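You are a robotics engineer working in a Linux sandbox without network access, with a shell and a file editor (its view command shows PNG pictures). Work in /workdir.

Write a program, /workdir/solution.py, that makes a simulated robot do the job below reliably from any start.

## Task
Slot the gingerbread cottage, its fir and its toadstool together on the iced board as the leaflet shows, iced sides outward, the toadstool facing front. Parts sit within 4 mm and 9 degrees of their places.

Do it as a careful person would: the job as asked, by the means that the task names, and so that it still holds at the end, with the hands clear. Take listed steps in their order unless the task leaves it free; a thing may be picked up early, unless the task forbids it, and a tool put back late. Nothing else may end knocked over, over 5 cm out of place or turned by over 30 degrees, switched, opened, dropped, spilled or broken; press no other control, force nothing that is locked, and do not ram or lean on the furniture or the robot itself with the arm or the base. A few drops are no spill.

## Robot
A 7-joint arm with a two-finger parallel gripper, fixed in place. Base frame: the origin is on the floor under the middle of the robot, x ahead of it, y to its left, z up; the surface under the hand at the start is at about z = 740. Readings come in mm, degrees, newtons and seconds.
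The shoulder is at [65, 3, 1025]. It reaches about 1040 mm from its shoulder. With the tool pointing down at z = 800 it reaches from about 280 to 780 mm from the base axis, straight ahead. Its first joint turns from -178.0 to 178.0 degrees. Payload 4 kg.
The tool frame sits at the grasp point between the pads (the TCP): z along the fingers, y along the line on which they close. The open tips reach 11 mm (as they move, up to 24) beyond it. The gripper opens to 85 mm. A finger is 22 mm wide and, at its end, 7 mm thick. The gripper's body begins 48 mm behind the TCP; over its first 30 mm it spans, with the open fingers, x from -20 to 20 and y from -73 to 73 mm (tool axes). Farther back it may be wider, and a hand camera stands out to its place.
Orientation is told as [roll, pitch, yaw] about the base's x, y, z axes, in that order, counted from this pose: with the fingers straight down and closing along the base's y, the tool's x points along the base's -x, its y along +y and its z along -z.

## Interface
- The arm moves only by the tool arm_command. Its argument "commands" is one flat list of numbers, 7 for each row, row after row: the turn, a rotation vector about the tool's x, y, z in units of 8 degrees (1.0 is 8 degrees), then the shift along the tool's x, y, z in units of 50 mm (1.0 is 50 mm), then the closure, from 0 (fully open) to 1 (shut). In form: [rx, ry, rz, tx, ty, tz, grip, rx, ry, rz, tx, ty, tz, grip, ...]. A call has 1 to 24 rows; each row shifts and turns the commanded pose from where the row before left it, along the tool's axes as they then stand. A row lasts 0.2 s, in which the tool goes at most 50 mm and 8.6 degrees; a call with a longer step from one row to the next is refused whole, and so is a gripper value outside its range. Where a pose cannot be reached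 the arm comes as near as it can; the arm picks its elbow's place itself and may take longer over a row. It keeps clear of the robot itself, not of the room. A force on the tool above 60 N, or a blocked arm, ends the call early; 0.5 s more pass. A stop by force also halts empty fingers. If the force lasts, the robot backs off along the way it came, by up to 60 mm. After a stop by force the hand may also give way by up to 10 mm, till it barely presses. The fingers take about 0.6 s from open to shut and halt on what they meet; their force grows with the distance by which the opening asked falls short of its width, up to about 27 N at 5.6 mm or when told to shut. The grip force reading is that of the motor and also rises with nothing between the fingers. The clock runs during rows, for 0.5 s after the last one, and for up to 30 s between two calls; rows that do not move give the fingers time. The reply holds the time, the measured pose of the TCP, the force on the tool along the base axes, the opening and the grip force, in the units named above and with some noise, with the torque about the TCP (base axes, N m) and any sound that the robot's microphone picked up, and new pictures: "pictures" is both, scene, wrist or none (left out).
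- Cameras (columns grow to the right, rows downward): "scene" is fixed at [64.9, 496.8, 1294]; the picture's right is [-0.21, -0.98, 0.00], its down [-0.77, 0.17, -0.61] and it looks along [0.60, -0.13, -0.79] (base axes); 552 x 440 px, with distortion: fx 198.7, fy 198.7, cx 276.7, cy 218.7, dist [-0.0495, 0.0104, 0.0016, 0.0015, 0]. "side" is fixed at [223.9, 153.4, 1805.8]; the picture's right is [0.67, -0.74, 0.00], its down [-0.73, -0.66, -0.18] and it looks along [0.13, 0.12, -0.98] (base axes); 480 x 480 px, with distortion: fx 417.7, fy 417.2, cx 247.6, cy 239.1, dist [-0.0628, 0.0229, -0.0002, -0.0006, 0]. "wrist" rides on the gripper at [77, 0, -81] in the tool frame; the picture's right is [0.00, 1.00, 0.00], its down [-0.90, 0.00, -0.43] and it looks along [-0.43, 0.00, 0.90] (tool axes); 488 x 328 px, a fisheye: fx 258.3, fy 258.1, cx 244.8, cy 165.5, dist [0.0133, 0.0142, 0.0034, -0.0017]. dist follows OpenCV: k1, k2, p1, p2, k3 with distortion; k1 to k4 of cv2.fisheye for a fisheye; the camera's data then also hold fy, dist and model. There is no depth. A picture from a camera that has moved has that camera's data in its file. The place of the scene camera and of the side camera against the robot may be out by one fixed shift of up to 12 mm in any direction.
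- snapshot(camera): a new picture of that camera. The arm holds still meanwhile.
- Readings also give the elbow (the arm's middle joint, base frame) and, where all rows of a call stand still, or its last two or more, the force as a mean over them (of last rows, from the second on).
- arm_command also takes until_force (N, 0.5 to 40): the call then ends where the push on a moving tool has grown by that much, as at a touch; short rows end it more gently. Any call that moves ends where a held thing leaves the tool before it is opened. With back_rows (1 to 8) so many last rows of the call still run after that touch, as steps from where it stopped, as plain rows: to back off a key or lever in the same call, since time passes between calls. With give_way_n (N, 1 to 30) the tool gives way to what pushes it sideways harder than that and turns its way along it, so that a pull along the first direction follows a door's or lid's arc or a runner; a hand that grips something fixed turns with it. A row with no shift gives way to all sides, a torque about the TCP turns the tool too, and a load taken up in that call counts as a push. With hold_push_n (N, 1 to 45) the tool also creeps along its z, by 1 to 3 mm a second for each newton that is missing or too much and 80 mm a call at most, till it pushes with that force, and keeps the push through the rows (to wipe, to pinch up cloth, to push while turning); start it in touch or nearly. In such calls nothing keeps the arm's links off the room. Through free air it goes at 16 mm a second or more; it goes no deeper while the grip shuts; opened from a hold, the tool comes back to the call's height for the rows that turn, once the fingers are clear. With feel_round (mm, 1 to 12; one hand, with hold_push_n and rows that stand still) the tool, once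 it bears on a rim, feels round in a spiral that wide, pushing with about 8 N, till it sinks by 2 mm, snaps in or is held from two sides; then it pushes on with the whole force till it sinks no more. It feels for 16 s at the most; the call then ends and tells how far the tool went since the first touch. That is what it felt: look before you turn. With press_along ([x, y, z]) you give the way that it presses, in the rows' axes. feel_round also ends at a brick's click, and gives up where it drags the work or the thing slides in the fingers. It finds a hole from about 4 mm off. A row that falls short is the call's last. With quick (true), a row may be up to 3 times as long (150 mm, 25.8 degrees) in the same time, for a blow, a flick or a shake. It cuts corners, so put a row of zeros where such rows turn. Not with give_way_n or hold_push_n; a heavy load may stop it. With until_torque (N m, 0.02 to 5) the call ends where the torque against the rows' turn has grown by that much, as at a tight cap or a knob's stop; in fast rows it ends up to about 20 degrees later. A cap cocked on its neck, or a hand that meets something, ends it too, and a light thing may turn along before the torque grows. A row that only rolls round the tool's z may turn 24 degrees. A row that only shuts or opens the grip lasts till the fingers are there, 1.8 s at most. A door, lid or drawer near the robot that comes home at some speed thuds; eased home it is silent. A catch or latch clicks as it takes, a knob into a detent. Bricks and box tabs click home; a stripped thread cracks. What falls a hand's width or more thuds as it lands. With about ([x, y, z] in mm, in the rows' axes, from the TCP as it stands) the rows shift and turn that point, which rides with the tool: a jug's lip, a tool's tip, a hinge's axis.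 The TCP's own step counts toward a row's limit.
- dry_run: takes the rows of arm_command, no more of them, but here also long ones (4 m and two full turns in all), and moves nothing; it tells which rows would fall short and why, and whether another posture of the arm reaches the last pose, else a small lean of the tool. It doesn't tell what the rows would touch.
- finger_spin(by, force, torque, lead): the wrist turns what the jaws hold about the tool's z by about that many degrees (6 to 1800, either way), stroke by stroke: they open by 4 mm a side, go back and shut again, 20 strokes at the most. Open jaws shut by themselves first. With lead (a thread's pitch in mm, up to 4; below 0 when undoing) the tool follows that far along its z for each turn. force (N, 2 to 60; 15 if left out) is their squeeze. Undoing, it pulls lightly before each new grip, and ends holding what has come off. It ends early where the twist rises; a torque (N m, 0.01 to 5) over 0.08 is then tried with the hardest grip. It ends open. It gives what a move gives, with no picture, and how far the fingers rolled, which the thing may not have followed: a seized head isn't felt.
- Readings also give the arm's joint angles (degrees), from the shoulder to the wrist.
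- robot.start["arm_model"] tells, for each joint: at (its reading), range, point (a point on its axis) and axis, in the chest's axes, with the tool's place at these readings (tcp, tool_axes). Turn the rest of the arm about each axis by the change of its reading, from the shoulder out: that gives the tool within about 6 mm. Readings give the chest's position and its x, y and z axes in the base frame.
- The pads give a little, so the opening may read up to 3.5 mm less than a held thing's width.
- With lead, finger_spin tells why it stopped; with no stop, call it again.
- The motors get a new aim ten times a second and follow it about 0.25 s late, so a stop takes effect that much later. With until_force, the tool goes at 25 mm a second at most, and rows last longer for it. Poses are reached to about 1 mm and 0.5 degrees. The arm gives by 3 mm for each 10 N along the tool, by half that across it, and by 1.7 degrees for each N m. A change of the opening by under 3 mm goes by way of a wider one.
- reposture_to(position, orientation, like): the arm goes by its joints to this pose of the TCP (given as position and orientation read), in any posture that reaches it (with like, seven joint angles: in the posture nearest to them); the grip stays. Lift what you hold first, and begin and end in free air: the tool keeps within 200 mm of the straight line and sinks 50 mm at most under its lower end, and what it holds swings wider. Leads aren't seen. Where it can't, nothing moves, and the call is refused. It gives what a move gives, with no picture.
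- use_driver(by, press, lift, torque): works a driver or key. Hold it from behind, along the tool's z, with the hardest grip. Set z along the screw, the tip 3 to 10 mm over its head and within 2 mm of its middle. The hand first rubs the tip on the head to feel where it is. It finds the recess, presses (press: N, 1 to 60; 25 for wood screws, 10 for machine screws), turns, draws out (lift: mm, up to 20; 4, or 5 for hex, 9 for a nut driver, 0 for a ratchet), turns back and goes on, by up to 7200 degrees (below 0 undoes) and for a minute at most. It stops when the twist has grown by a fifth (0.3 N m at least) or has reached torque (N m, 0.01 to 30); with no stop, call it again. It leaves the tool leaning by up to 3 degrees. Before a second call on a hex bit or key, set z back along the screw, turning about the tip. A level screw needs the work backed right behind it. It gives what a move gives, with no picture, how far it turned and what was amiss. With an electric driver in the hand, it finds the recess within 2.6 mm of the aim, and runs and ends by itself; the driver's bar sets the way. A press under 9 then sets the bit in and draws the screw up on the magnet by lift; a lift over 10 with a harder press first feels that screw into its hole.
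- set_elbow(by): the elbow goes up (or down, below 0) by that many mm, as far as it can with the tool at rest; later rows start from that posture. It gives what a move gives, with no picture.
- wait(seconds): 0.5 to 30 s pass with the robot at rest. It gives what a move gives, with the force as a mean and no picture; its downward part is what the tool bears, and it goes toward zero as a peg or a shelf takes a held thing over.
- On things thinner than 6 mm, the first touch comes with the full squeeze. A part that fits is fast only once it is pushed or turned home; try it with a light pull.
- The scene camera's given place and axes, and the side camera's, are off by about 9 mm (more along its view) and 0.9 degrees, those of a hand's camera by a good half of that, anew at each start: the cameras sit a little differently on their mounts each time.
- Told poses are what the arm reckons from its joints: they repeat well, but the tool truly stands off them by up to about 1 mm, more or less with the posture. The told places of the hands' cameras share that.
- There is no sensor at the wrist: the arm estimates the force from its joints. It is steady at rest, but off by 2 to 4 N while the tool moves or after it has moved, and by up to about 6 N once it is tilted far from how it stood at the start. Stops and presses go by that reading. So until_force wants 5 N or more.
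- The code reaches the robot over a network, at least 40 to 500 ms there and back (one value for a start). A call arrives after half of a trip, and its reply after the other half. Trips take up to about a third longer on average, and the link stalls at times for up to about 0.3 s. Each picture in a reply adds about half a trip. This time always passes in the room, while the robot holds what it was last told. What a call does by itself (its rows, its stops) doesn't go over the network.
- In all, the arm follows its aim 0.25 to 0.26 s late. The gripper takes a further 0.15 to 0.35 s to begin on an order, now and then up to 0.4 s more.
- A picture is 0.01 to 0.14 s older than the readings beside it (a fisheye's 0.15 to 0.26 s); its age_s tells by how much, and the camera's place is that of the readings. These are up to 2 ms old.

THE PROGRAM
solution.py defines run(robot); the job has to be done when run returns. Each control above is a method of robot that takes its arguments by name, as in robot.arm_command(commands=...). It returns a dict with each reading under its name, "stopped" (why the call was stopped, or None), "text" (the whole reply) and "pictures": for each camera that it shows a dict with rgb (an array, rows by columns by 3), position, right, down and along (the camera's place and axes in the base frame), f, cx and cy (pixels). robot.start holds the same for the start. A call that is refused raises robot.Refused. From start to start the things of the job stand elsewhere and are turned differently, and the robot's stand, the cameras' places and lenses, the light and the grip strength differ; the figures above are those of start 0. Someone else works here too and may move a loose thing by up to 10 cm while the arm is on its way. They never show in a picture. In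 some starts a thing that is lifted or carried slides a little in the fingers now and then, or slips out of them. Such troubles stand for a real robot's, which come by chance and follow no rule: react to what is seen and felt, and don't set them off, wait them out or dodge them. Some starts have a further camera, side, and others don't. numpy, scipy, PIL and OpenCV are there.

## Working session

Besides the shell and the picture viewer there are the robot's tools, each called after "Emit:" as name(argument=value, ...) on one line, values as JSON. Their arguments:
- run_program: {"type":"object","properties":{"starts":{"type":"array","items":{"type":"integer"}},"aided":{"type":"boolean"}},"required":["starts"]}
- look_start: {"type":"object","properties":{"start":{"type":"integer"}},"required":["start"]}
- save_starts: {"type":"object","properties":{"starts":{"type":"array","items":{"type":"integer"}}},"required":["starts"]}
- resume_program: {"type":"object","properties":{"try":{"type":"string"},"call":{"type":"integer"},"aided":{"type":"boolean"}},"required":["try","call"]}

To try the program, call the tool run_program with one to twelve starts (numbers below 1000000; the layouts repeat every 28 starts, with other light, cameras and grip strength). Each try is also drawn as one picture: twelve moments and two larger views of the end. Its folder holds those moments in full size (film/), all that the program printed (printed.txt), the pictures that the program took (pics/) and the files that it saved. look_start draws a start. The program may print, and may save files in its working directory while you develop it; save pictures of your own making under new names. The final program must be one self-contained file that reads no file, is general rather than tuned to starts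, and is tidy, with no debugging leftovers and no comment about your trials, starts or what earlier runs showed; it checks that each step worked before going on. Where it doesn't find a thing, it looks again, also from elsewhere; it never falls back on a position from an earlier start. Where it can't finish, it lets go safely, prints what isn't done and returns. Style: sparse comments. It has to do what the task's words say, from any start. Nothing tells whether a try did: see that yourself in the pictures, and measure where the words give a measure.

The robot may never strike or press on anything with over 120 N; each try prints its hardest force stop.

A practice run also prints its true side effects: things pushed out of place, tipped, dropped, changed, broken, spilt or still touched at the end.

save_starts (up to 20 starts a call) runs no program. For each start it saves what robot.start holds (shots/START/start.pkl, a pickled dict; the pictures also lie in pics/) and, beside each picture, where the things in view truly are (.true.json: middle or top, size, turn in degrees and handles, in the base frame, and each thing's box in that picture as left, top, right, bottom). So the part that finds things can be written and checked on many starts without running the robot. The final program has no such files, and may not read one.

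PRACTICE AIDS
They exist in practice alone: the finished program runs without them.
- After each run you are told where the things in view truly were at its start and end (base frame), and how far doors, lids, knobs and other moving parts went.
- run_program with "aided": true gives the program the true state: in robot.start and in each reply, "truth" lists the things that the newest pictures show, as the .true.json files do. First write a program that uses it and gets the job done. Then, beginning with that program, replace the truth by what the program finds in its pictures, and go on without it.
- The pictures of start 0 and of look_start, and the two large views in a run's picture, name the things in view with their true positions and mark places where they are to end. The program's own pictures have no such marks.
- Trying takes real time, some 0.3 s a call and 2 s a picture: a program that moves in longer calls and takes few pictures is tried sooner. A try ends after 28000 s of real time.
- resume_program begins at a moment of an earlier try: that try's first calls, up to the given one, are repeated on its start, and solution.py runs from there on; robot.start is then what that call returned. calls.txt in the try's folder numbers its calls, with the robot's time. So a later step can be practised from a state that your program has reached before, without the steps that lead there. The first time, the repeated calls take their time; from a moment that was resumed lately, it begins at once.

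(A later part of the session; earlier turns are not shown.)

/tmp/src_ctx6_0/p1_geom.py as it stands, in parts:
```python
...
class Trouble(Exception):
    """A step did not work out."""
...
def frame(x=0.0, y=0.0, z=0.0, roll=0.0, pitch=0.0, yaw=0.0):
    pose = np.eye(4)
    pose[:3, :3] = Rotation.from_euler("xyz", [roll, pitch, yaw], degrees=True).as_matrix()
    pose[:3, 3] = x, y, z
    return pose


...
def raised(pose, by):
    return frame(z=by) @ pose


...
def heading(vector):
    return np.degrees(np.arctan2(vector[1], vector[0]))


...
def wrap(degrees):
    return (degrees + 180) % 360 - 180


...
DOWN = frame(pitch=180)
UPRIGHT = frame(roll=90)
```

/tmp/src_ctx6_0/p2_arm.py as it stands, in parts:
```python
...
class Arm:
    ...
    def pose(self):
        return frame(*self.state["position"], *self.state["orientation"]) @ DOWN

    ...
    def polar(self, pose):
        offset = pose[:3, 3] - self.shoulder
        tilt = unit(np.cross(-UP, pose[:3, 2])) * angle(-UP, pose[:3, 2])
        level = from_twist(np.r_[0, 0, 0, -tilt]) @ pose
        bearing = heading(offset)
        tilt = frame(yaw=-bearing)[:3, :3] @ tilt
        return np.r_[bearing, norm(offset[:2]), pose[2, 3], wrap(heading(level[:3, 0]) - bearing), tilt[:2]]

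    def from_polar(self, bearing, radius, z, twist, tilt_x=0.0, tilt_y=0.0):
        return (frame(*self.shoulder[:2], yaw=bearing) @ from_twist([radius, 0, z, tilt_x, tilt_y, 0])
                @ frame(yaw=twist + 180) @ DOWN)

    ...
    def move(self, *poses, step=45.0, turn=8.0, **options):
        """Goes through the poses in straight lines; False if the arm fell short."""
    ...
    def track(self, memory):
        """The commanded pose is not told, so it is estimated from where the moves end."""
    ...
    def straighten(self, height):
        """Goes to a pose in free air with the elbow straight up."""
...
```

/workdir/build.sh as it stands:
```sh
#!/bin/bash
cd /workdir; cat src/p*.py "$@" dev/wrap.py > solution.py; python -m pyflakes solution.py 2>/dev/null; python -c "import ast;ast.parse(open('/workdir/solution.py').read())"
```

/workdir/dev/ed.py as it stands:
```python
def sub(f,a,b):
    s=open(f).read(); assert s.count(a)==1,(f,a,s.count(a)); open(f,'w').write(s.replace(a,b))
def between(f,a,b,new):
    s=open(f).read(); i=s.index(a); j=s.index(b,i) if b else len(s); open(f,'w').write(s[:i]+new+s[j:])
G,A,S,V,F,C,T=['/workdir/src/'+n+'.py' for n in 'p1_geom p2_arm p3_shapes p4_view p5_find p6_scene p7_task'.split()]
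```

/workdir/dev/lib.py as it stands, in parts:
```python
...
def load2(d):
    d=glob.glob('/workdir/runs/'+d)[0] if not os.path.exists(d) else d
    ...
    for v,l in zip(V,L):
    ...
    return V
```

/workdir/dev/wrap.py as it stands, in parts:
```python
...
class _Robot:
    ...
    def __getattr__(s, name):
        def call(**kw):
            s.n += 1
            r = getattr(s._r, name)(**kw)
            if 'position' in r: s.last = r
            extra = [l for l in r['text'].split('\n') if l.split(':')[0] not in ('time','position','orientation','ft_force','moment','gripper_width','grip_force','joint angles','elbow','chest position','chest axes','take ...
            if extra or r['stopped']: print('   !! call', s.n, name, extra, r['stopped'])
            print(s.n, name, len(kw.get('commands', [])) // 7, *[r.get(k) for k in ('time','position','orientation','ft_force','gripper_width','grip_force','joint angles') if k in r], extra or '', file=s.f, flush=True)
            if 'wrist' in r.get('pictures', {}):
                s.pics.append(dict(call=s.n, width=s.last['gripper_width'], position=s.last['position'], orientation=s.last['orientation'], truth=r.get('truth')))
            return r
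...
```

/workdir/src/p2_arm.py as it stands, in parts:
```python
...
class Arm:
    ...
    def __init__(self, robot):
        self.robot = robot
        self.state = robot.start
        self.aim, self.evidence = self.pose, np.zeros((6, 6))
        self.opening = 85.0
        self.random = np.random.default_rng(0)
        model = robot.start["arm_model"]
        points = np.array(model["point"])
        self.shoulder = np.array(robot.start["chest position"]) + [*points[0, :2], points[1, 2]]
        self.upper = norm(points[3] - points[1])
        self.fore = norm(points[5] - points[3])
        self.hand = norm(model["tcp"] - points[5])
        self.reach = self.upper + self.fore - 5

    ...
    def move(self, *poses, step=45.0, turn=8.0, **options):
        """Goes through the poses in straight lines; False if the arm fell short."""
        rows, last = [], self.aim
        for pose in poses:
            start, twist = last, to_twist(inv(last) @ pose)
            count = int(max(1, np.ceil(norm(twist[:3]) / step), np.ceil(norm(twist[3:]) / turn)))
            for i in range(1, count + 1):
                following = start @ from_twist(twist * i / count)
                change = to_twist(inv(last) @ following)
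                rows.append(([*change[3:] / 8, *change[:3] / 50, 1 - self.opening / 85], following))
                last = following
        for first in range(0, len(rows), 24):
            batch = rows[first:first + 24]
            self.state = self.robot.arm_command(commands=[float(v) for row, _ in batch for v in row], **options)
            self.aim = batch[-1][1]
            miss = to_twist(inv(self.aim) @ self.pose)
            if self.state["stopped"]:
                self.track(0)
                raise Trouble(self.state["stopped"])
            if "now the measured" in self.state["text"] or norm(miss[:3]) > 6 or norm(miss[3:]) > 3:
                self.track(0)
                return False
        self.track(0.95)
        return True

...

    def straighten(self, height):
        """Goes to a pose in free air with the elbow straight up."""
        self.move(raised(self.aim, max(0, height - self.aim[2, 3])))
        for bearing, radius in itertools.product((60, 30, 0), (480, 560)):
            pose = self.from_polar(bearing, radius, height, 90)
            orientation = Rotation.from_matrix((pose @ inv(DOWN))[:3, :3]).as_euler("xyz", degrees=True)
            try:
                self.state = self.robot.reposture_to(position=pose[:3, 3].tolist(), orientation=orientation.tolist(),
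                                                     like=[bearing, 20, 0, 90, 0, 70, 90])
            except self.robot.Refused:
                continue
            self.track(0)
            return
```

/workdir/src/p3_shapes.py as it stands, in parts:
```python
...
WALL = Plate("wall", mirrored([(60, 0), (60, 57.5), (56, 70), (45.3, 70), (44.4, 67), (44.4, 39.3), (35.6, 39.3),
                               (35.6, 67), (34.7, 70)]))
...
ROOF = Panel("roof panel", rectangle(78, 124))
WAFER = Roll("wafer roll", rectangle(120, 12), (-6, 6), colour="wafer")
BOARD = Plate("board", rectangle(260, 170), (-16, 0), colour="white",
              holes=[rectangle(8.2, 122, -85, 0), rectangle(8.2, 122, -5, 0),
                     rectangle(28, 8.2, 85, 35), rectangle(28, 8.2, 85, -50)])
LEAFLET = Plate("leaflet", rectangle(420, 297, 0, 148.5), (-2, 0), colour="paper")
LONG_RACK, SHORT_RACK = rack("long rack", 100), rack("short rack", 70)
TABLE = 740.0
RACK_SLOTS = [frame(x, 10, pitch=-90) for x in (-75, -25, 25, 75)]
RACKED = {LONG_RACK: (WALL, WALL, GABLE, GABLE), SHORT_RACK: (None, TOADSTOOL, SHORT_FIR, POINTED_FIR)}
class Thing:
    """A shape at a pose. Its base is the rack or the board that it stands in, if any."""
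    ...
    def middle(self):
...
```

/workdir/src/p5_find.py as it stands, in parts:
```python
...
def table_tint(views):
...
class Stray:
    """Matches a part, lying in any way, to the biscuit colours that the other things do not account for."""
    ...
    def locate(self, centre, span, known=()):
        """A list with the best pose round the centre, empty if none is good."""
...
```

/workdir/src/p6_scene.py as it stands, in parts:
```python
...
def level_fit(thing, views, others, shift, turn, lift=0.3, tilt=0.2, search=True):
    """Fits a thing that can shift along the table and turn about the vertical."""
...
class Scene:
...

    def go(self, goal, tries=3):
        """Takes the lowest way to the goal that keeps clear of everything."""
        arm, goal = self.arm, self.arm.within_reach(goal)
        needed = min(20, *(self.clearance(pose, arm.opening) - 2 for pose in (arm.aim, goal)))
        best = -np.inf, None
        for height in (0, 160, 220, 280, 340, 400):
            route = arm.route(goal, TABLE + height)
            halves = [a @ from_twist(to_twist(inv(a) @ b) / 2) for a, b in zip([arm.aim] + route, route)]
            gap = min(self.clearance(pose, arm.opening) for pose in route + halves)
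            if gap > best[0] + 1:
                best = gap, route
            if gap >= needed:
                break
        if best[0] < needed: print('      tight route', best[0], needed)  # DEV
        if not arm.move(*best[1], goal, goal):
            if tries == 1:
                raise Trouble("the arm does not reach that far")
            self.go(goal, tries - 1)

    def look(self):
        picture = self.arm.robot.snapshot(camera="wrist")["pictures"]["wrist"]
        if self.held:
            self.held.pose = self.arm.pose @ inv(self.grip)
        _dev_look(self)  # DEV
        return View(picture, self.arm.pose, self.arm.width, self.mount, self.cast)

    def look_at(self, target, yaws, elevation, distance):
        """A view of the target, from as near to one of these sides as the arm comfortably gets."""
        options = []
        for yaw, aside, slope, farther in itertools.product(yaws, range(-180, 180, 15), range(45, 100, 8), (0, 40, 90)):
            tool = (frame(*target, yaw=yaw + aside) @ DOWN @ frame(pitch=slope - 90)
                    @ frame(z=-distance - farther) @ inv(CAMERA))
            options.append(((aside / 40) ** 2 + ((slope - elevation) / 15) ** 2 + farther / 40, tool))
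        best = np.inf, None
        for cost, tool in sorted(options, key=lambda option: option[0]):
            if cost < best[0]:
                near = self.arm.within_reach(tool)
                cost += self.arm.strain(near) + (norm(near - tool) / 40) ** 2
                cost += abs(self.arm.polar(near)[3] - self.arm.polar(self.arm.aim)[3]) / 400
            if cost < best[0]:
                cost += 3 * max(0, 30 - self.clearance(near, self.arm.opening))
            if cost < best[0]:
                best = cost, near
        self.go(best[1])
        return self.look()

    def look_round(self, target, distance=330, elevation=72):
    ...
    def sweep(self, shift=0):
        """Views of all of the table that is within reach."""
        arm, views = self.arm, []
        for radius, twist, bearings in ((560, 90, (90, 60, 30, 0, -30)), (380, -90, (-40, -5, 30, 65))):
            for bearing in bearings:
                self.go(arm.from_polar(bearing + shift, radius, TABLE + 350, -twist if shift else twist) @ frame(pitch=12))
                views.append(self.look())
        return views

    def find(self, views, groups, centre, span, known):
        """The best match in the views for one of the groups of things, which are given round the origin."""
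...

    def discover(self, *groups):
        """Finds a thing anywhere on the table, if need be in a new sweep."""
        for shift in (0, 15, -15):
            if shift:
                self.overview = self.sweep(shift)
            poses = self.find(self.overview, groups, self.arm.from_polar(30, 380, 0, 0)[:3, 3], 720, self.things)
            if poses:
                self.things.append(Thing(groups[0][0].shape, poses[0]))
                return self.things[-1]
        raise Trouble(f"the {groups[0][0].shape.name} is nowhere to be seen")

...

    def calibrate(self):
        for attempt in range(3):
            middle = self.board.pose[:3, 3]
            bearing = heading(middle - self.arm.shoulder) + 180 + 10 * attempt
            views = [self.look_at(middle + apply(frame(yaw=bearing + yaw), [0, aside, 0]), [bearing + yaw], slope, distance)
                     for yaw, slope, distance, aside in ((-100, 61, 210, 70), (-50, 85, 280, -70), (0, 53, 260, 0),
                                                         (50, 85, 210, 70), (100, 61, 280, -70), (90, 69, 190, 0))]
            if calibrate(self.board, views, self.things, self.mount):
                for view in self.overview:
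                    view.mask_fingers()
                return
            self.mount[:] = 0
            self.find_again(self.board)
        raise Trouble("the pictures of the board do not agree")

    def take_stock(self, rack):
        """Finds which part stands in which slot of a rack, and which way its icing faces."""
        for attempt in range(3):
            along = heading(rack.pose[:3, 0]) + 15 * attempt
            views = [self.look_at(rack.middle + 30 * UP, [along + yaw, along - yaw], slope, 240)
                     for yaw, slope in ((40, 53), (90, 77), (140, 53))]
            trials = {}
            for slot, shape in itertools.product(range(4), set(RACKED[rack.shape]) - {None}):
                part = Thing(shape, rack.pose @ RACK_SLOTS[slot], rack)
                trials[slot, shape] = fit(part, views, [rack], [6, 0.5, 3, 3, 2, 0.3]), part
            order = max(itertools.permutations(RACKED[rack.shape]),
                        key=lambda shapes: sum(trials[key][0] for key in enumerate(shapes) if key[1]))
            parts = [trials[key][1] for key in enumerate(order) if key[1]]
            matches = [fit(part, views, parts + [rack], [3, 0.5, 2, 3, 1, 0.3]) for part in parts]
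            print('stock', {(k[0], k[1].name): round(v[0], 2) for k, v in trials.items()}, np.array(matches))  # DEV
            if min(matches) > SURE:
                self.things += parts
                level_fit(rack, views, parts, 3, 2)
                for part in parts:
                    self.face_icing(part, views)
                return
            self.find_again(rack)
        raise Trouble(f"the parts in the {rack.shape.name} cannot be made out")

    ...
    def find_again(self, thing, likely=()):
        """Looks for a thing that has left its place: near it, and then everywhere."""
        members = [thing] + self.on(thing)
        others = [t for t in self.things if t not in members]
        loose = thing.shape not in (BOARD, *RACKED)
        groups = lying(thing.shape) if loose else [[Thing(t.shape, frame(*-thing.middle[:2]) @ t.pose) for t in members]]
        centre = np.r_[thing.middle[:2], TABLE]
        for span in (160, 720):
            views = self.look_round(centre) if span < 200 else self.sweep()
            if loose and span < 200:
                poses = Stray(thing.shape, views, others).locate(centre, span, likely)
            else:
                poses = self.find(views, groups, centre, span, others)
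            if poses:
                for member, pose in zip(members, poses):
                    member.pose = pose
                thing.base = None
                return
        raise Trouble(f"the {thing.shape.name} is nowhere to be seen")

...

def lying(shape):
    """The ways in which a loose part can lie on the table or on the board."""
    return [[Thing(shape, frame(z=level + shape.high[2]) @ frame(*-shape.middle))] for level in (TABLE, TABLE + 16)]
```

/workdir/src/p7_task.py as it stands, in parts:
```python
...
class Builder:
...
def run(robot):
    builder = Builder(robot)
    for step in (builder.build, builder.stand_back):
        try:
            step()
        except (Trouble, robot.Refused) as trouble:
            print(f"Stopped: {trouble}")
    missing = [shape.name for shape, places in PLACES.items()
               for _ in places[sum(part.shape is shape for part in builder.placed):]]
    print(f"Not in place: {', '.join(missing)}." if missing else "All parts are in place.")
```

View /tmp/m.png

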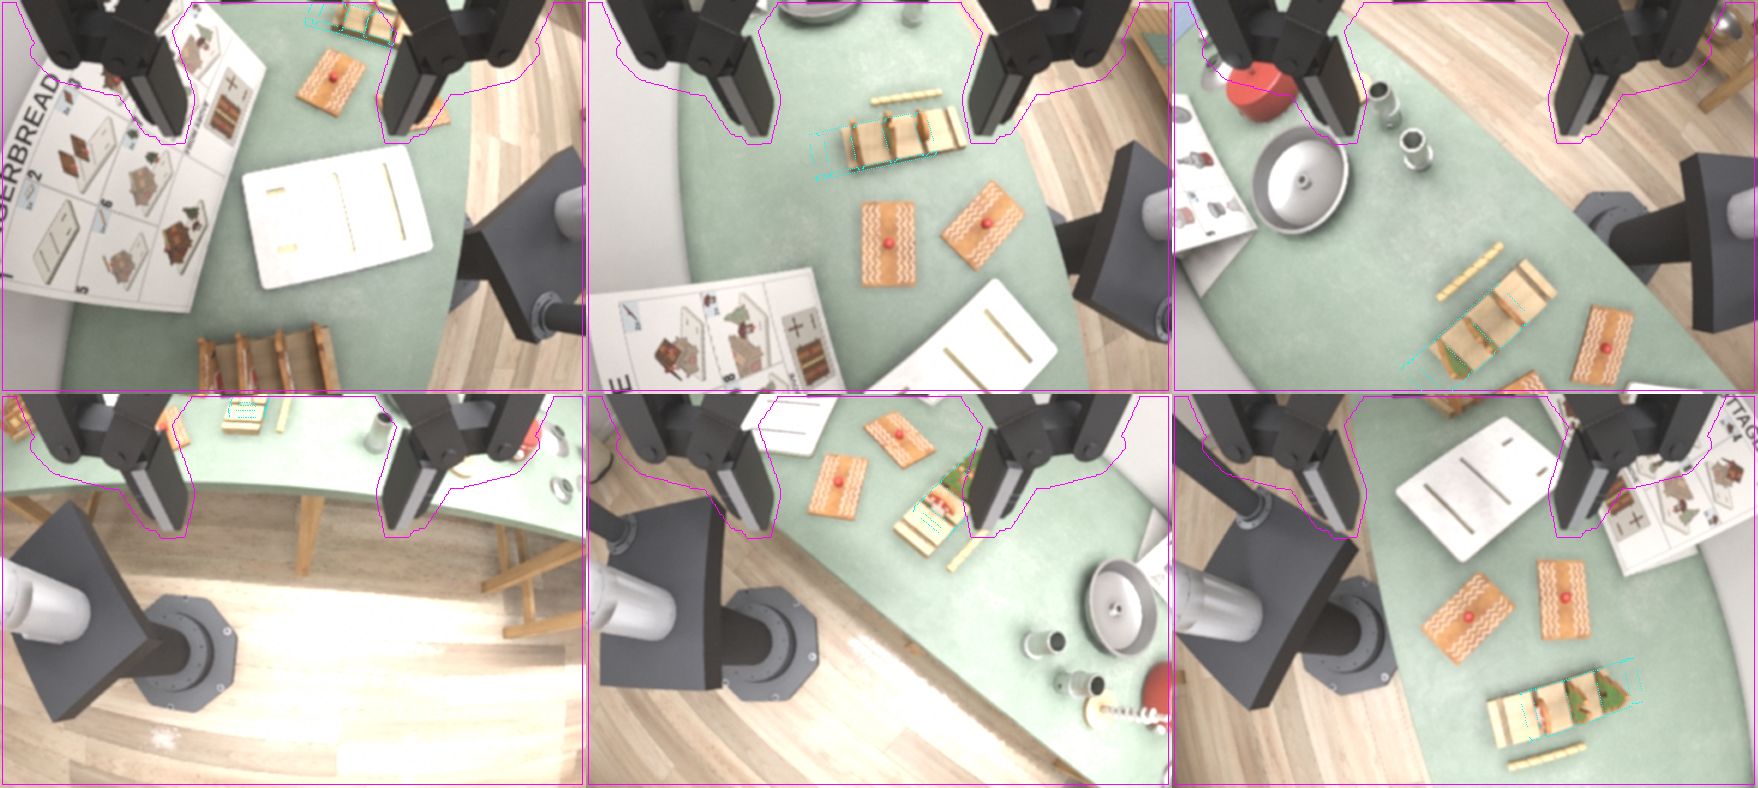

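```bash
cd /workdir; export OMP_NUM_THREADS=1
cd dev; cat > t_rack.py <<'E'
from lib import *
for d in sorted(glob.glob('../runs/029*')+glob.glob('../runs/030*')):
    if d.endswith('t94'): continue
    V=load2(d); o=[]
    for sh,k in ((SHORT_RACK,15),(LONG_RACK,18)):
        r=next(t for t in V[k].things if t.shape is sh); m=[]
        for x in (0,-50,50):
            t=Thing(sh,r.pose@frame(x)); m.append(level_fit(t,V[k:k+3],[],4,2))
        o.append(np.array(m))
    print(d[8:],*o)
E
python t_rack.py; grep -n "reposture\|!!" ../runs/030_start94/calls.log ../runs/030_start94/out.txt | head; head -4 ../runs/030_start94/calls.log
```

```text
029_start59 [0.72 0.53 0.5 ] [0.45 0.41 0.35]
029_start68 [0.7  0.54 0.51] [0.53 0.4  0.4 ]
029_start77 [0.74 0.54 0.53] [0.46 0.38 0.37]
029_start89 [0.68 0.48 0.44] [0.44 0.31 0.34]
029_start90 [0.75 0.54 0.51] [0.45 0.34 0.38]
029_start91 [0.72 0.52 0.49] [0.44 0.29 0.3 ]
029_start92 [0.71 0.5  0.49] [0.39 0.29 0.32]
029_start93 [0.72 0.5  0.57] [0.46 0.38 0.4 ]
030_start100 [0.74 0.58 0.54] [0.45 0.4  0.38]
030_start101 [0.75 0.57 0.49] [0.47 0.36 0.36]
030_start102 [0.68 0.51 0.46] [0.41 0.32 0.29]
030_start103 [0.71 0.53 0.47] [0.43 0.36 0.35]
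030_start104 [0.7  0.56 0.51] [0.5  0.4  0.41]
030_start105 [0.7  0.51 0.46] [0.41 0.32 0.34]
030_start95 [0.71 0.53 0.47] [0.45 0.38 0.36]
030_start96 [0.8  0.59 0.59] [0.53 0.41 0.41]
030_start97 [0.73 0.56 0.53] [0.48 0.39 0.42]
030_start98 [0.49 0.74 0.32] [0.43 0.27 0.32]
030_start99 [0.73 0.48 0.52] [0.41 0.31 0.32]
../runs/030_start94/calls.log:2:2 reposture_to 0 2.7 [12.3, 373.4, 1089.3] [-0.7, 0.4, 1.4] [-2.0, -0.9, -0.6] 85.2 0.1 [98.6, 9.2, 2.3, 88.3, -0.8, 83.1, 85.2] ['stops so far: 1', "stopped: the arm was blocked (arm near the robot's body); the commanded pose is now the measured one"]
../runs/030_start94/out.txt:1:   !! call 2 reposture_to ['stops so far: 1', "stopped: the arm was blocked (arm near the robot's body); the commanded pose is now the measured one"] the arm was blocked (arm near the robot's body); the commanded pose is now the measured one
../runs/030_start94/out.txt:2:   !! call 3 arm_command ['stops so far: 1'] None
../runs/030_start94/out.txt:4:   !! call 5 arm_command ['stops so far: 1'] None
../runs/030_start94/out.txt:6:   !! call 7 arm_command ['stops so far: 1'] None
../runs/030_start94/out.txt:8:   !! call 9 arm_command ['stops so far: 1'] None
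../runs/030_start94/out.txt:10:   !! call 11 arm_command ['stops so far: 1'] None
../runs/030_start94/out.txt:12:   !! call 13 arm_command ['stops so far: 1'] None
../runs/030_start94/out.txt:13:   !! call 14 arm_command ['stops so far: 1'] None
../runs/030_start94/out.txt:15:   !! call 16 arm_command ['stops so far: 1'] None
1 arm_command 1 1.3 [13.5, 375.9, 1089.9] [0.1, 0.0, 0.0] [-1.2, -0.9, -0.2] 85.2 0.1 [99.0, 9.0, 2.6, 88.5, -0.4, 82.4, 83.7] 
2 reposture_to 0 2.7 [12.3, 373.4, 1089.3] [-0.7, 0.4, 1.4] [-2.0, -0.9, -0.6] 85.2 0.1 [98.6, 9.2, 2.3, 88.3, -0.8, 83.1, 85.2] ['stops so far: 1', "stopped: the arm was blocked (arm near the robot's body); the commanded pose is now the measured one"]
3 arm_command 7 4.9 [59.6, 560.0, 1089.8] [-0.1, 12.0, 0.1] [-1.7, -2.1, -0.5] 85.2 0.1 [84.7, 36.6, 3.4, 47.9, -14.0, 97.1, 96.5] ['stops so far: 1']
4 snapshot 0 
```

```bash
cd /workdir; export OMP_NUM_THREADS=1; PYTHONPATH=dev python - <<'E'
from ed import *
between(A,'''    def straighten(self''',None,'''    def straighten(self, height):
        """Goes up and away from the robot's body, and on to a pose in free air with the elbow straight up."""
        bearing, radius, z, *turn = self.polar(self.aim)
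        height = max(height, z)
        self.move(raised(self.aim, height - z), self.from_polar(bearing, max(radius, 500), height, *turn))
        for bearing, radius in itertools.product((60, 30, 0), (500, 560)):
            pose = self.from_polar(bearing, radius, height, 90)
            orientation = Rotation.from_matrix((pose @ inv(DOWN))[:3, :3]).as_euler("xyz", degrees=True)
            with contextlib.suppress(self.robot.Refused):
                self.state = self.robot.reposture_to(position=pose[:3, 3].tolist(), orientation=orientation.tolist(),
                                                     like=[bearing, 20, 0, 90, 0, 70, 90])
                self.track(0)
                if not self.state["stopped"]:
                    return


''')
sub(C,'''((560, 90, (90, 60, 30, 0, -30)), (380, -90, (-40, -5, 30, 65))):''','''((560, 90, range(90, -50, -22)), (400, -90, range(-30, 80, 33))):''')
sub(C,'''TABLE + 350, -twist if shift else twist) @''','''TABLE + 350, twist) @''')
between(C,'''    def discover(self''','''    def calibrate(self''','''    def find_anywhere(self, groups, known):
        return self.find(self.overview, groups, self.arm.from_polar(30, 120, 0, 0)[:3, 3], 750, known)

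    def discover(self, shape):
        """Finds a thing on the table, if need be in a new sweep."""
        for shift in (0, -11, 6):
            if shift:
                self.sweep(shift)
            poses = self.find_anywhere(resting(shape), self.things)
            if poses:
                self.things.append(Thing(shape, poses[0]))
                return self.things[-1]
        raise Trouble(f"the {shape.name} is nowhere to be seen")

    def survey(self):
        self.arm.straighten(TABLE + 350)
        self.sweep()
        self.cast[:] = table_tint(self.overview)
        self.board = self.discover(BOARD)
        self.things += [Thing(LEAFLET, pose)
                        for pose in self.find(self.overview, resting(LEAFLET), self.board.middle, 400, self.things)]
        self.calibrate()
        racks = [self.discover(shape) for shape in (SHORT_RACK, LONG_RACK)]
        self.discover(ROOF)
        self.discover(ROOF)
        for rack in racks:
            self.take_stock(rack)
        self.discover(WAFER)

''')
sub(C,'''        """Views of all of the table that is within reach."""
        arm, views = self.arm, []
''','''        """Takes a new overview of all of the table that is within reach."""
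        self.overview = []
''')
sub(C,'''                self.go(arm.from_polar(bearing + shift, radius, TABLE + 350, twist) @ frame(pitch=12))
                views.append(self.look())
        return views
''','''                pose = self.arm.from_polar(bearing + shift, radius, TABLE + 350, twist) @ frame(pitch=12)
                self.overview.append(self.look_from(pose))
''')
sub(C,'''        self.go(best[1])
        return self.look()
''','''        return self.look_from(best[1])
''')
sub(C,'''    def look_at(self''','''    def look_from(self, pose):
        self.approach(pose)
        return self.look()

    def look_at(self''')
sub(C,'''    def go(self, goal, tries=3):
        """Takes the lowest way to the goal that keeps clear of everything."""''','''    def approach(self, goal, tries=3):
        """Takes the lowest way to the goal that keeps clear of everything. False if the arm falls short."""''')
between(C,'''        if not arm.move(*best[1], goal, goal):''','''    def look(self''','''        return arm.move(*best[1], goal, goal) or (tries > 1 and self.approach(goal, tries - 1))

    def go(self, goal):
        if not self.approach(goal):
            raise Trouble("the arm does not reach that far")

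''')
sub(C,'''            trials = {}
''','''            shifted = [Thing(rack.shape, rack.pose @ frame(x)) for x in (0, -50, 50)]
            rack.pose, trials = max(shifted, key=lambda trial: level_fit(trial, views, [], 4, 2)).pose, {}
''')
between(C,'''        groups = lying(thing.shape)''','''            if poses:
                for member''','''        groups = resting(thing.shape)
        if members[1:]:
            groups = [[Thing(t.shape, frame(*-thing.middle[:2]) @ t.pose) for t in members]]
        centre = np.r_[thing.middle[:2], TABLE]
        for near in (True, False):
            if not near:
                self.sweep()
                poses = self.find_anywhere(groups, others)
            elif loose:
                poses = Stray(thing.shape, self.look_round(centre), others).locate(centre, 160, likely)
            else:
                poses = self.find(self.look_round(centre), groups, centre, 160, others)
''')
between(C,'''def lying(shape)''',None,'''def resting(shape):
    """The ways in which a thing can rest at the origin, each with what stands in it."""
    if shape in RACKED:
        pose = frame(z=TABLE) @ UPRIGHT
        return [[Thing(shape, pose)] + [Thing(WALL, pose @ slot) for slot in RACK_SLOTS if shape is LONG_RACK]]
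    if shape is LEAFLET:
        return [[Thing(shape, frame(z=TABLE, roll=62))]]
    if shape is BOARD:
        return [[Thing(shape, frame(z=TABLE + 16))]]
    return [[Thing(shape, frame(z=level + shape.high[2]) @ frame(*-shape.middle))] for level in (TABLE, TABLE + 16)]


''')
E
cat > dev/e_survey.py <<'E'


def run(robot):
    b = Builder(robot)
    b.scene.survey()
    for t in b.scene.things: print('FOUND', t.shape.name, t.middle, round(heading(t.pose[:3, 0])))
    b.scene.look()
E
./build.sh dev/e_survey.py; grep -n "lying(" src/*.py
```

```text
(no output)
```

```bash
cd /workdir; export OMP_NUM_THREADS=1; grep -oh "heard: [^']*" runs/*/out.txt | sort | uniq -c; PYTHONPATH=dev python - <<'E'
from ed import *
sub(A,'''        self.opening = 85.0
''','''        self.opening, self.heard_crash = 85.0, False
''')
sub(A,'''            self.aim = batch[-1][1]
''','''            self.aim = batch[-1][1]
            self.heard_crash |= "heard: crash" in self.state["text"]
''')
sub(T,'''    missing = [shape''','''    if builder.arm.heard_crash:
        print("Something was heard to break.")
    missing = [shape''')
sub('/workdir/dev/wrap.py',"if extra or r['stopped']","if extra or r['stopped'] ")
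E
./build.sh
```

```text
     38 heard: crash
      2 heard: thud
```

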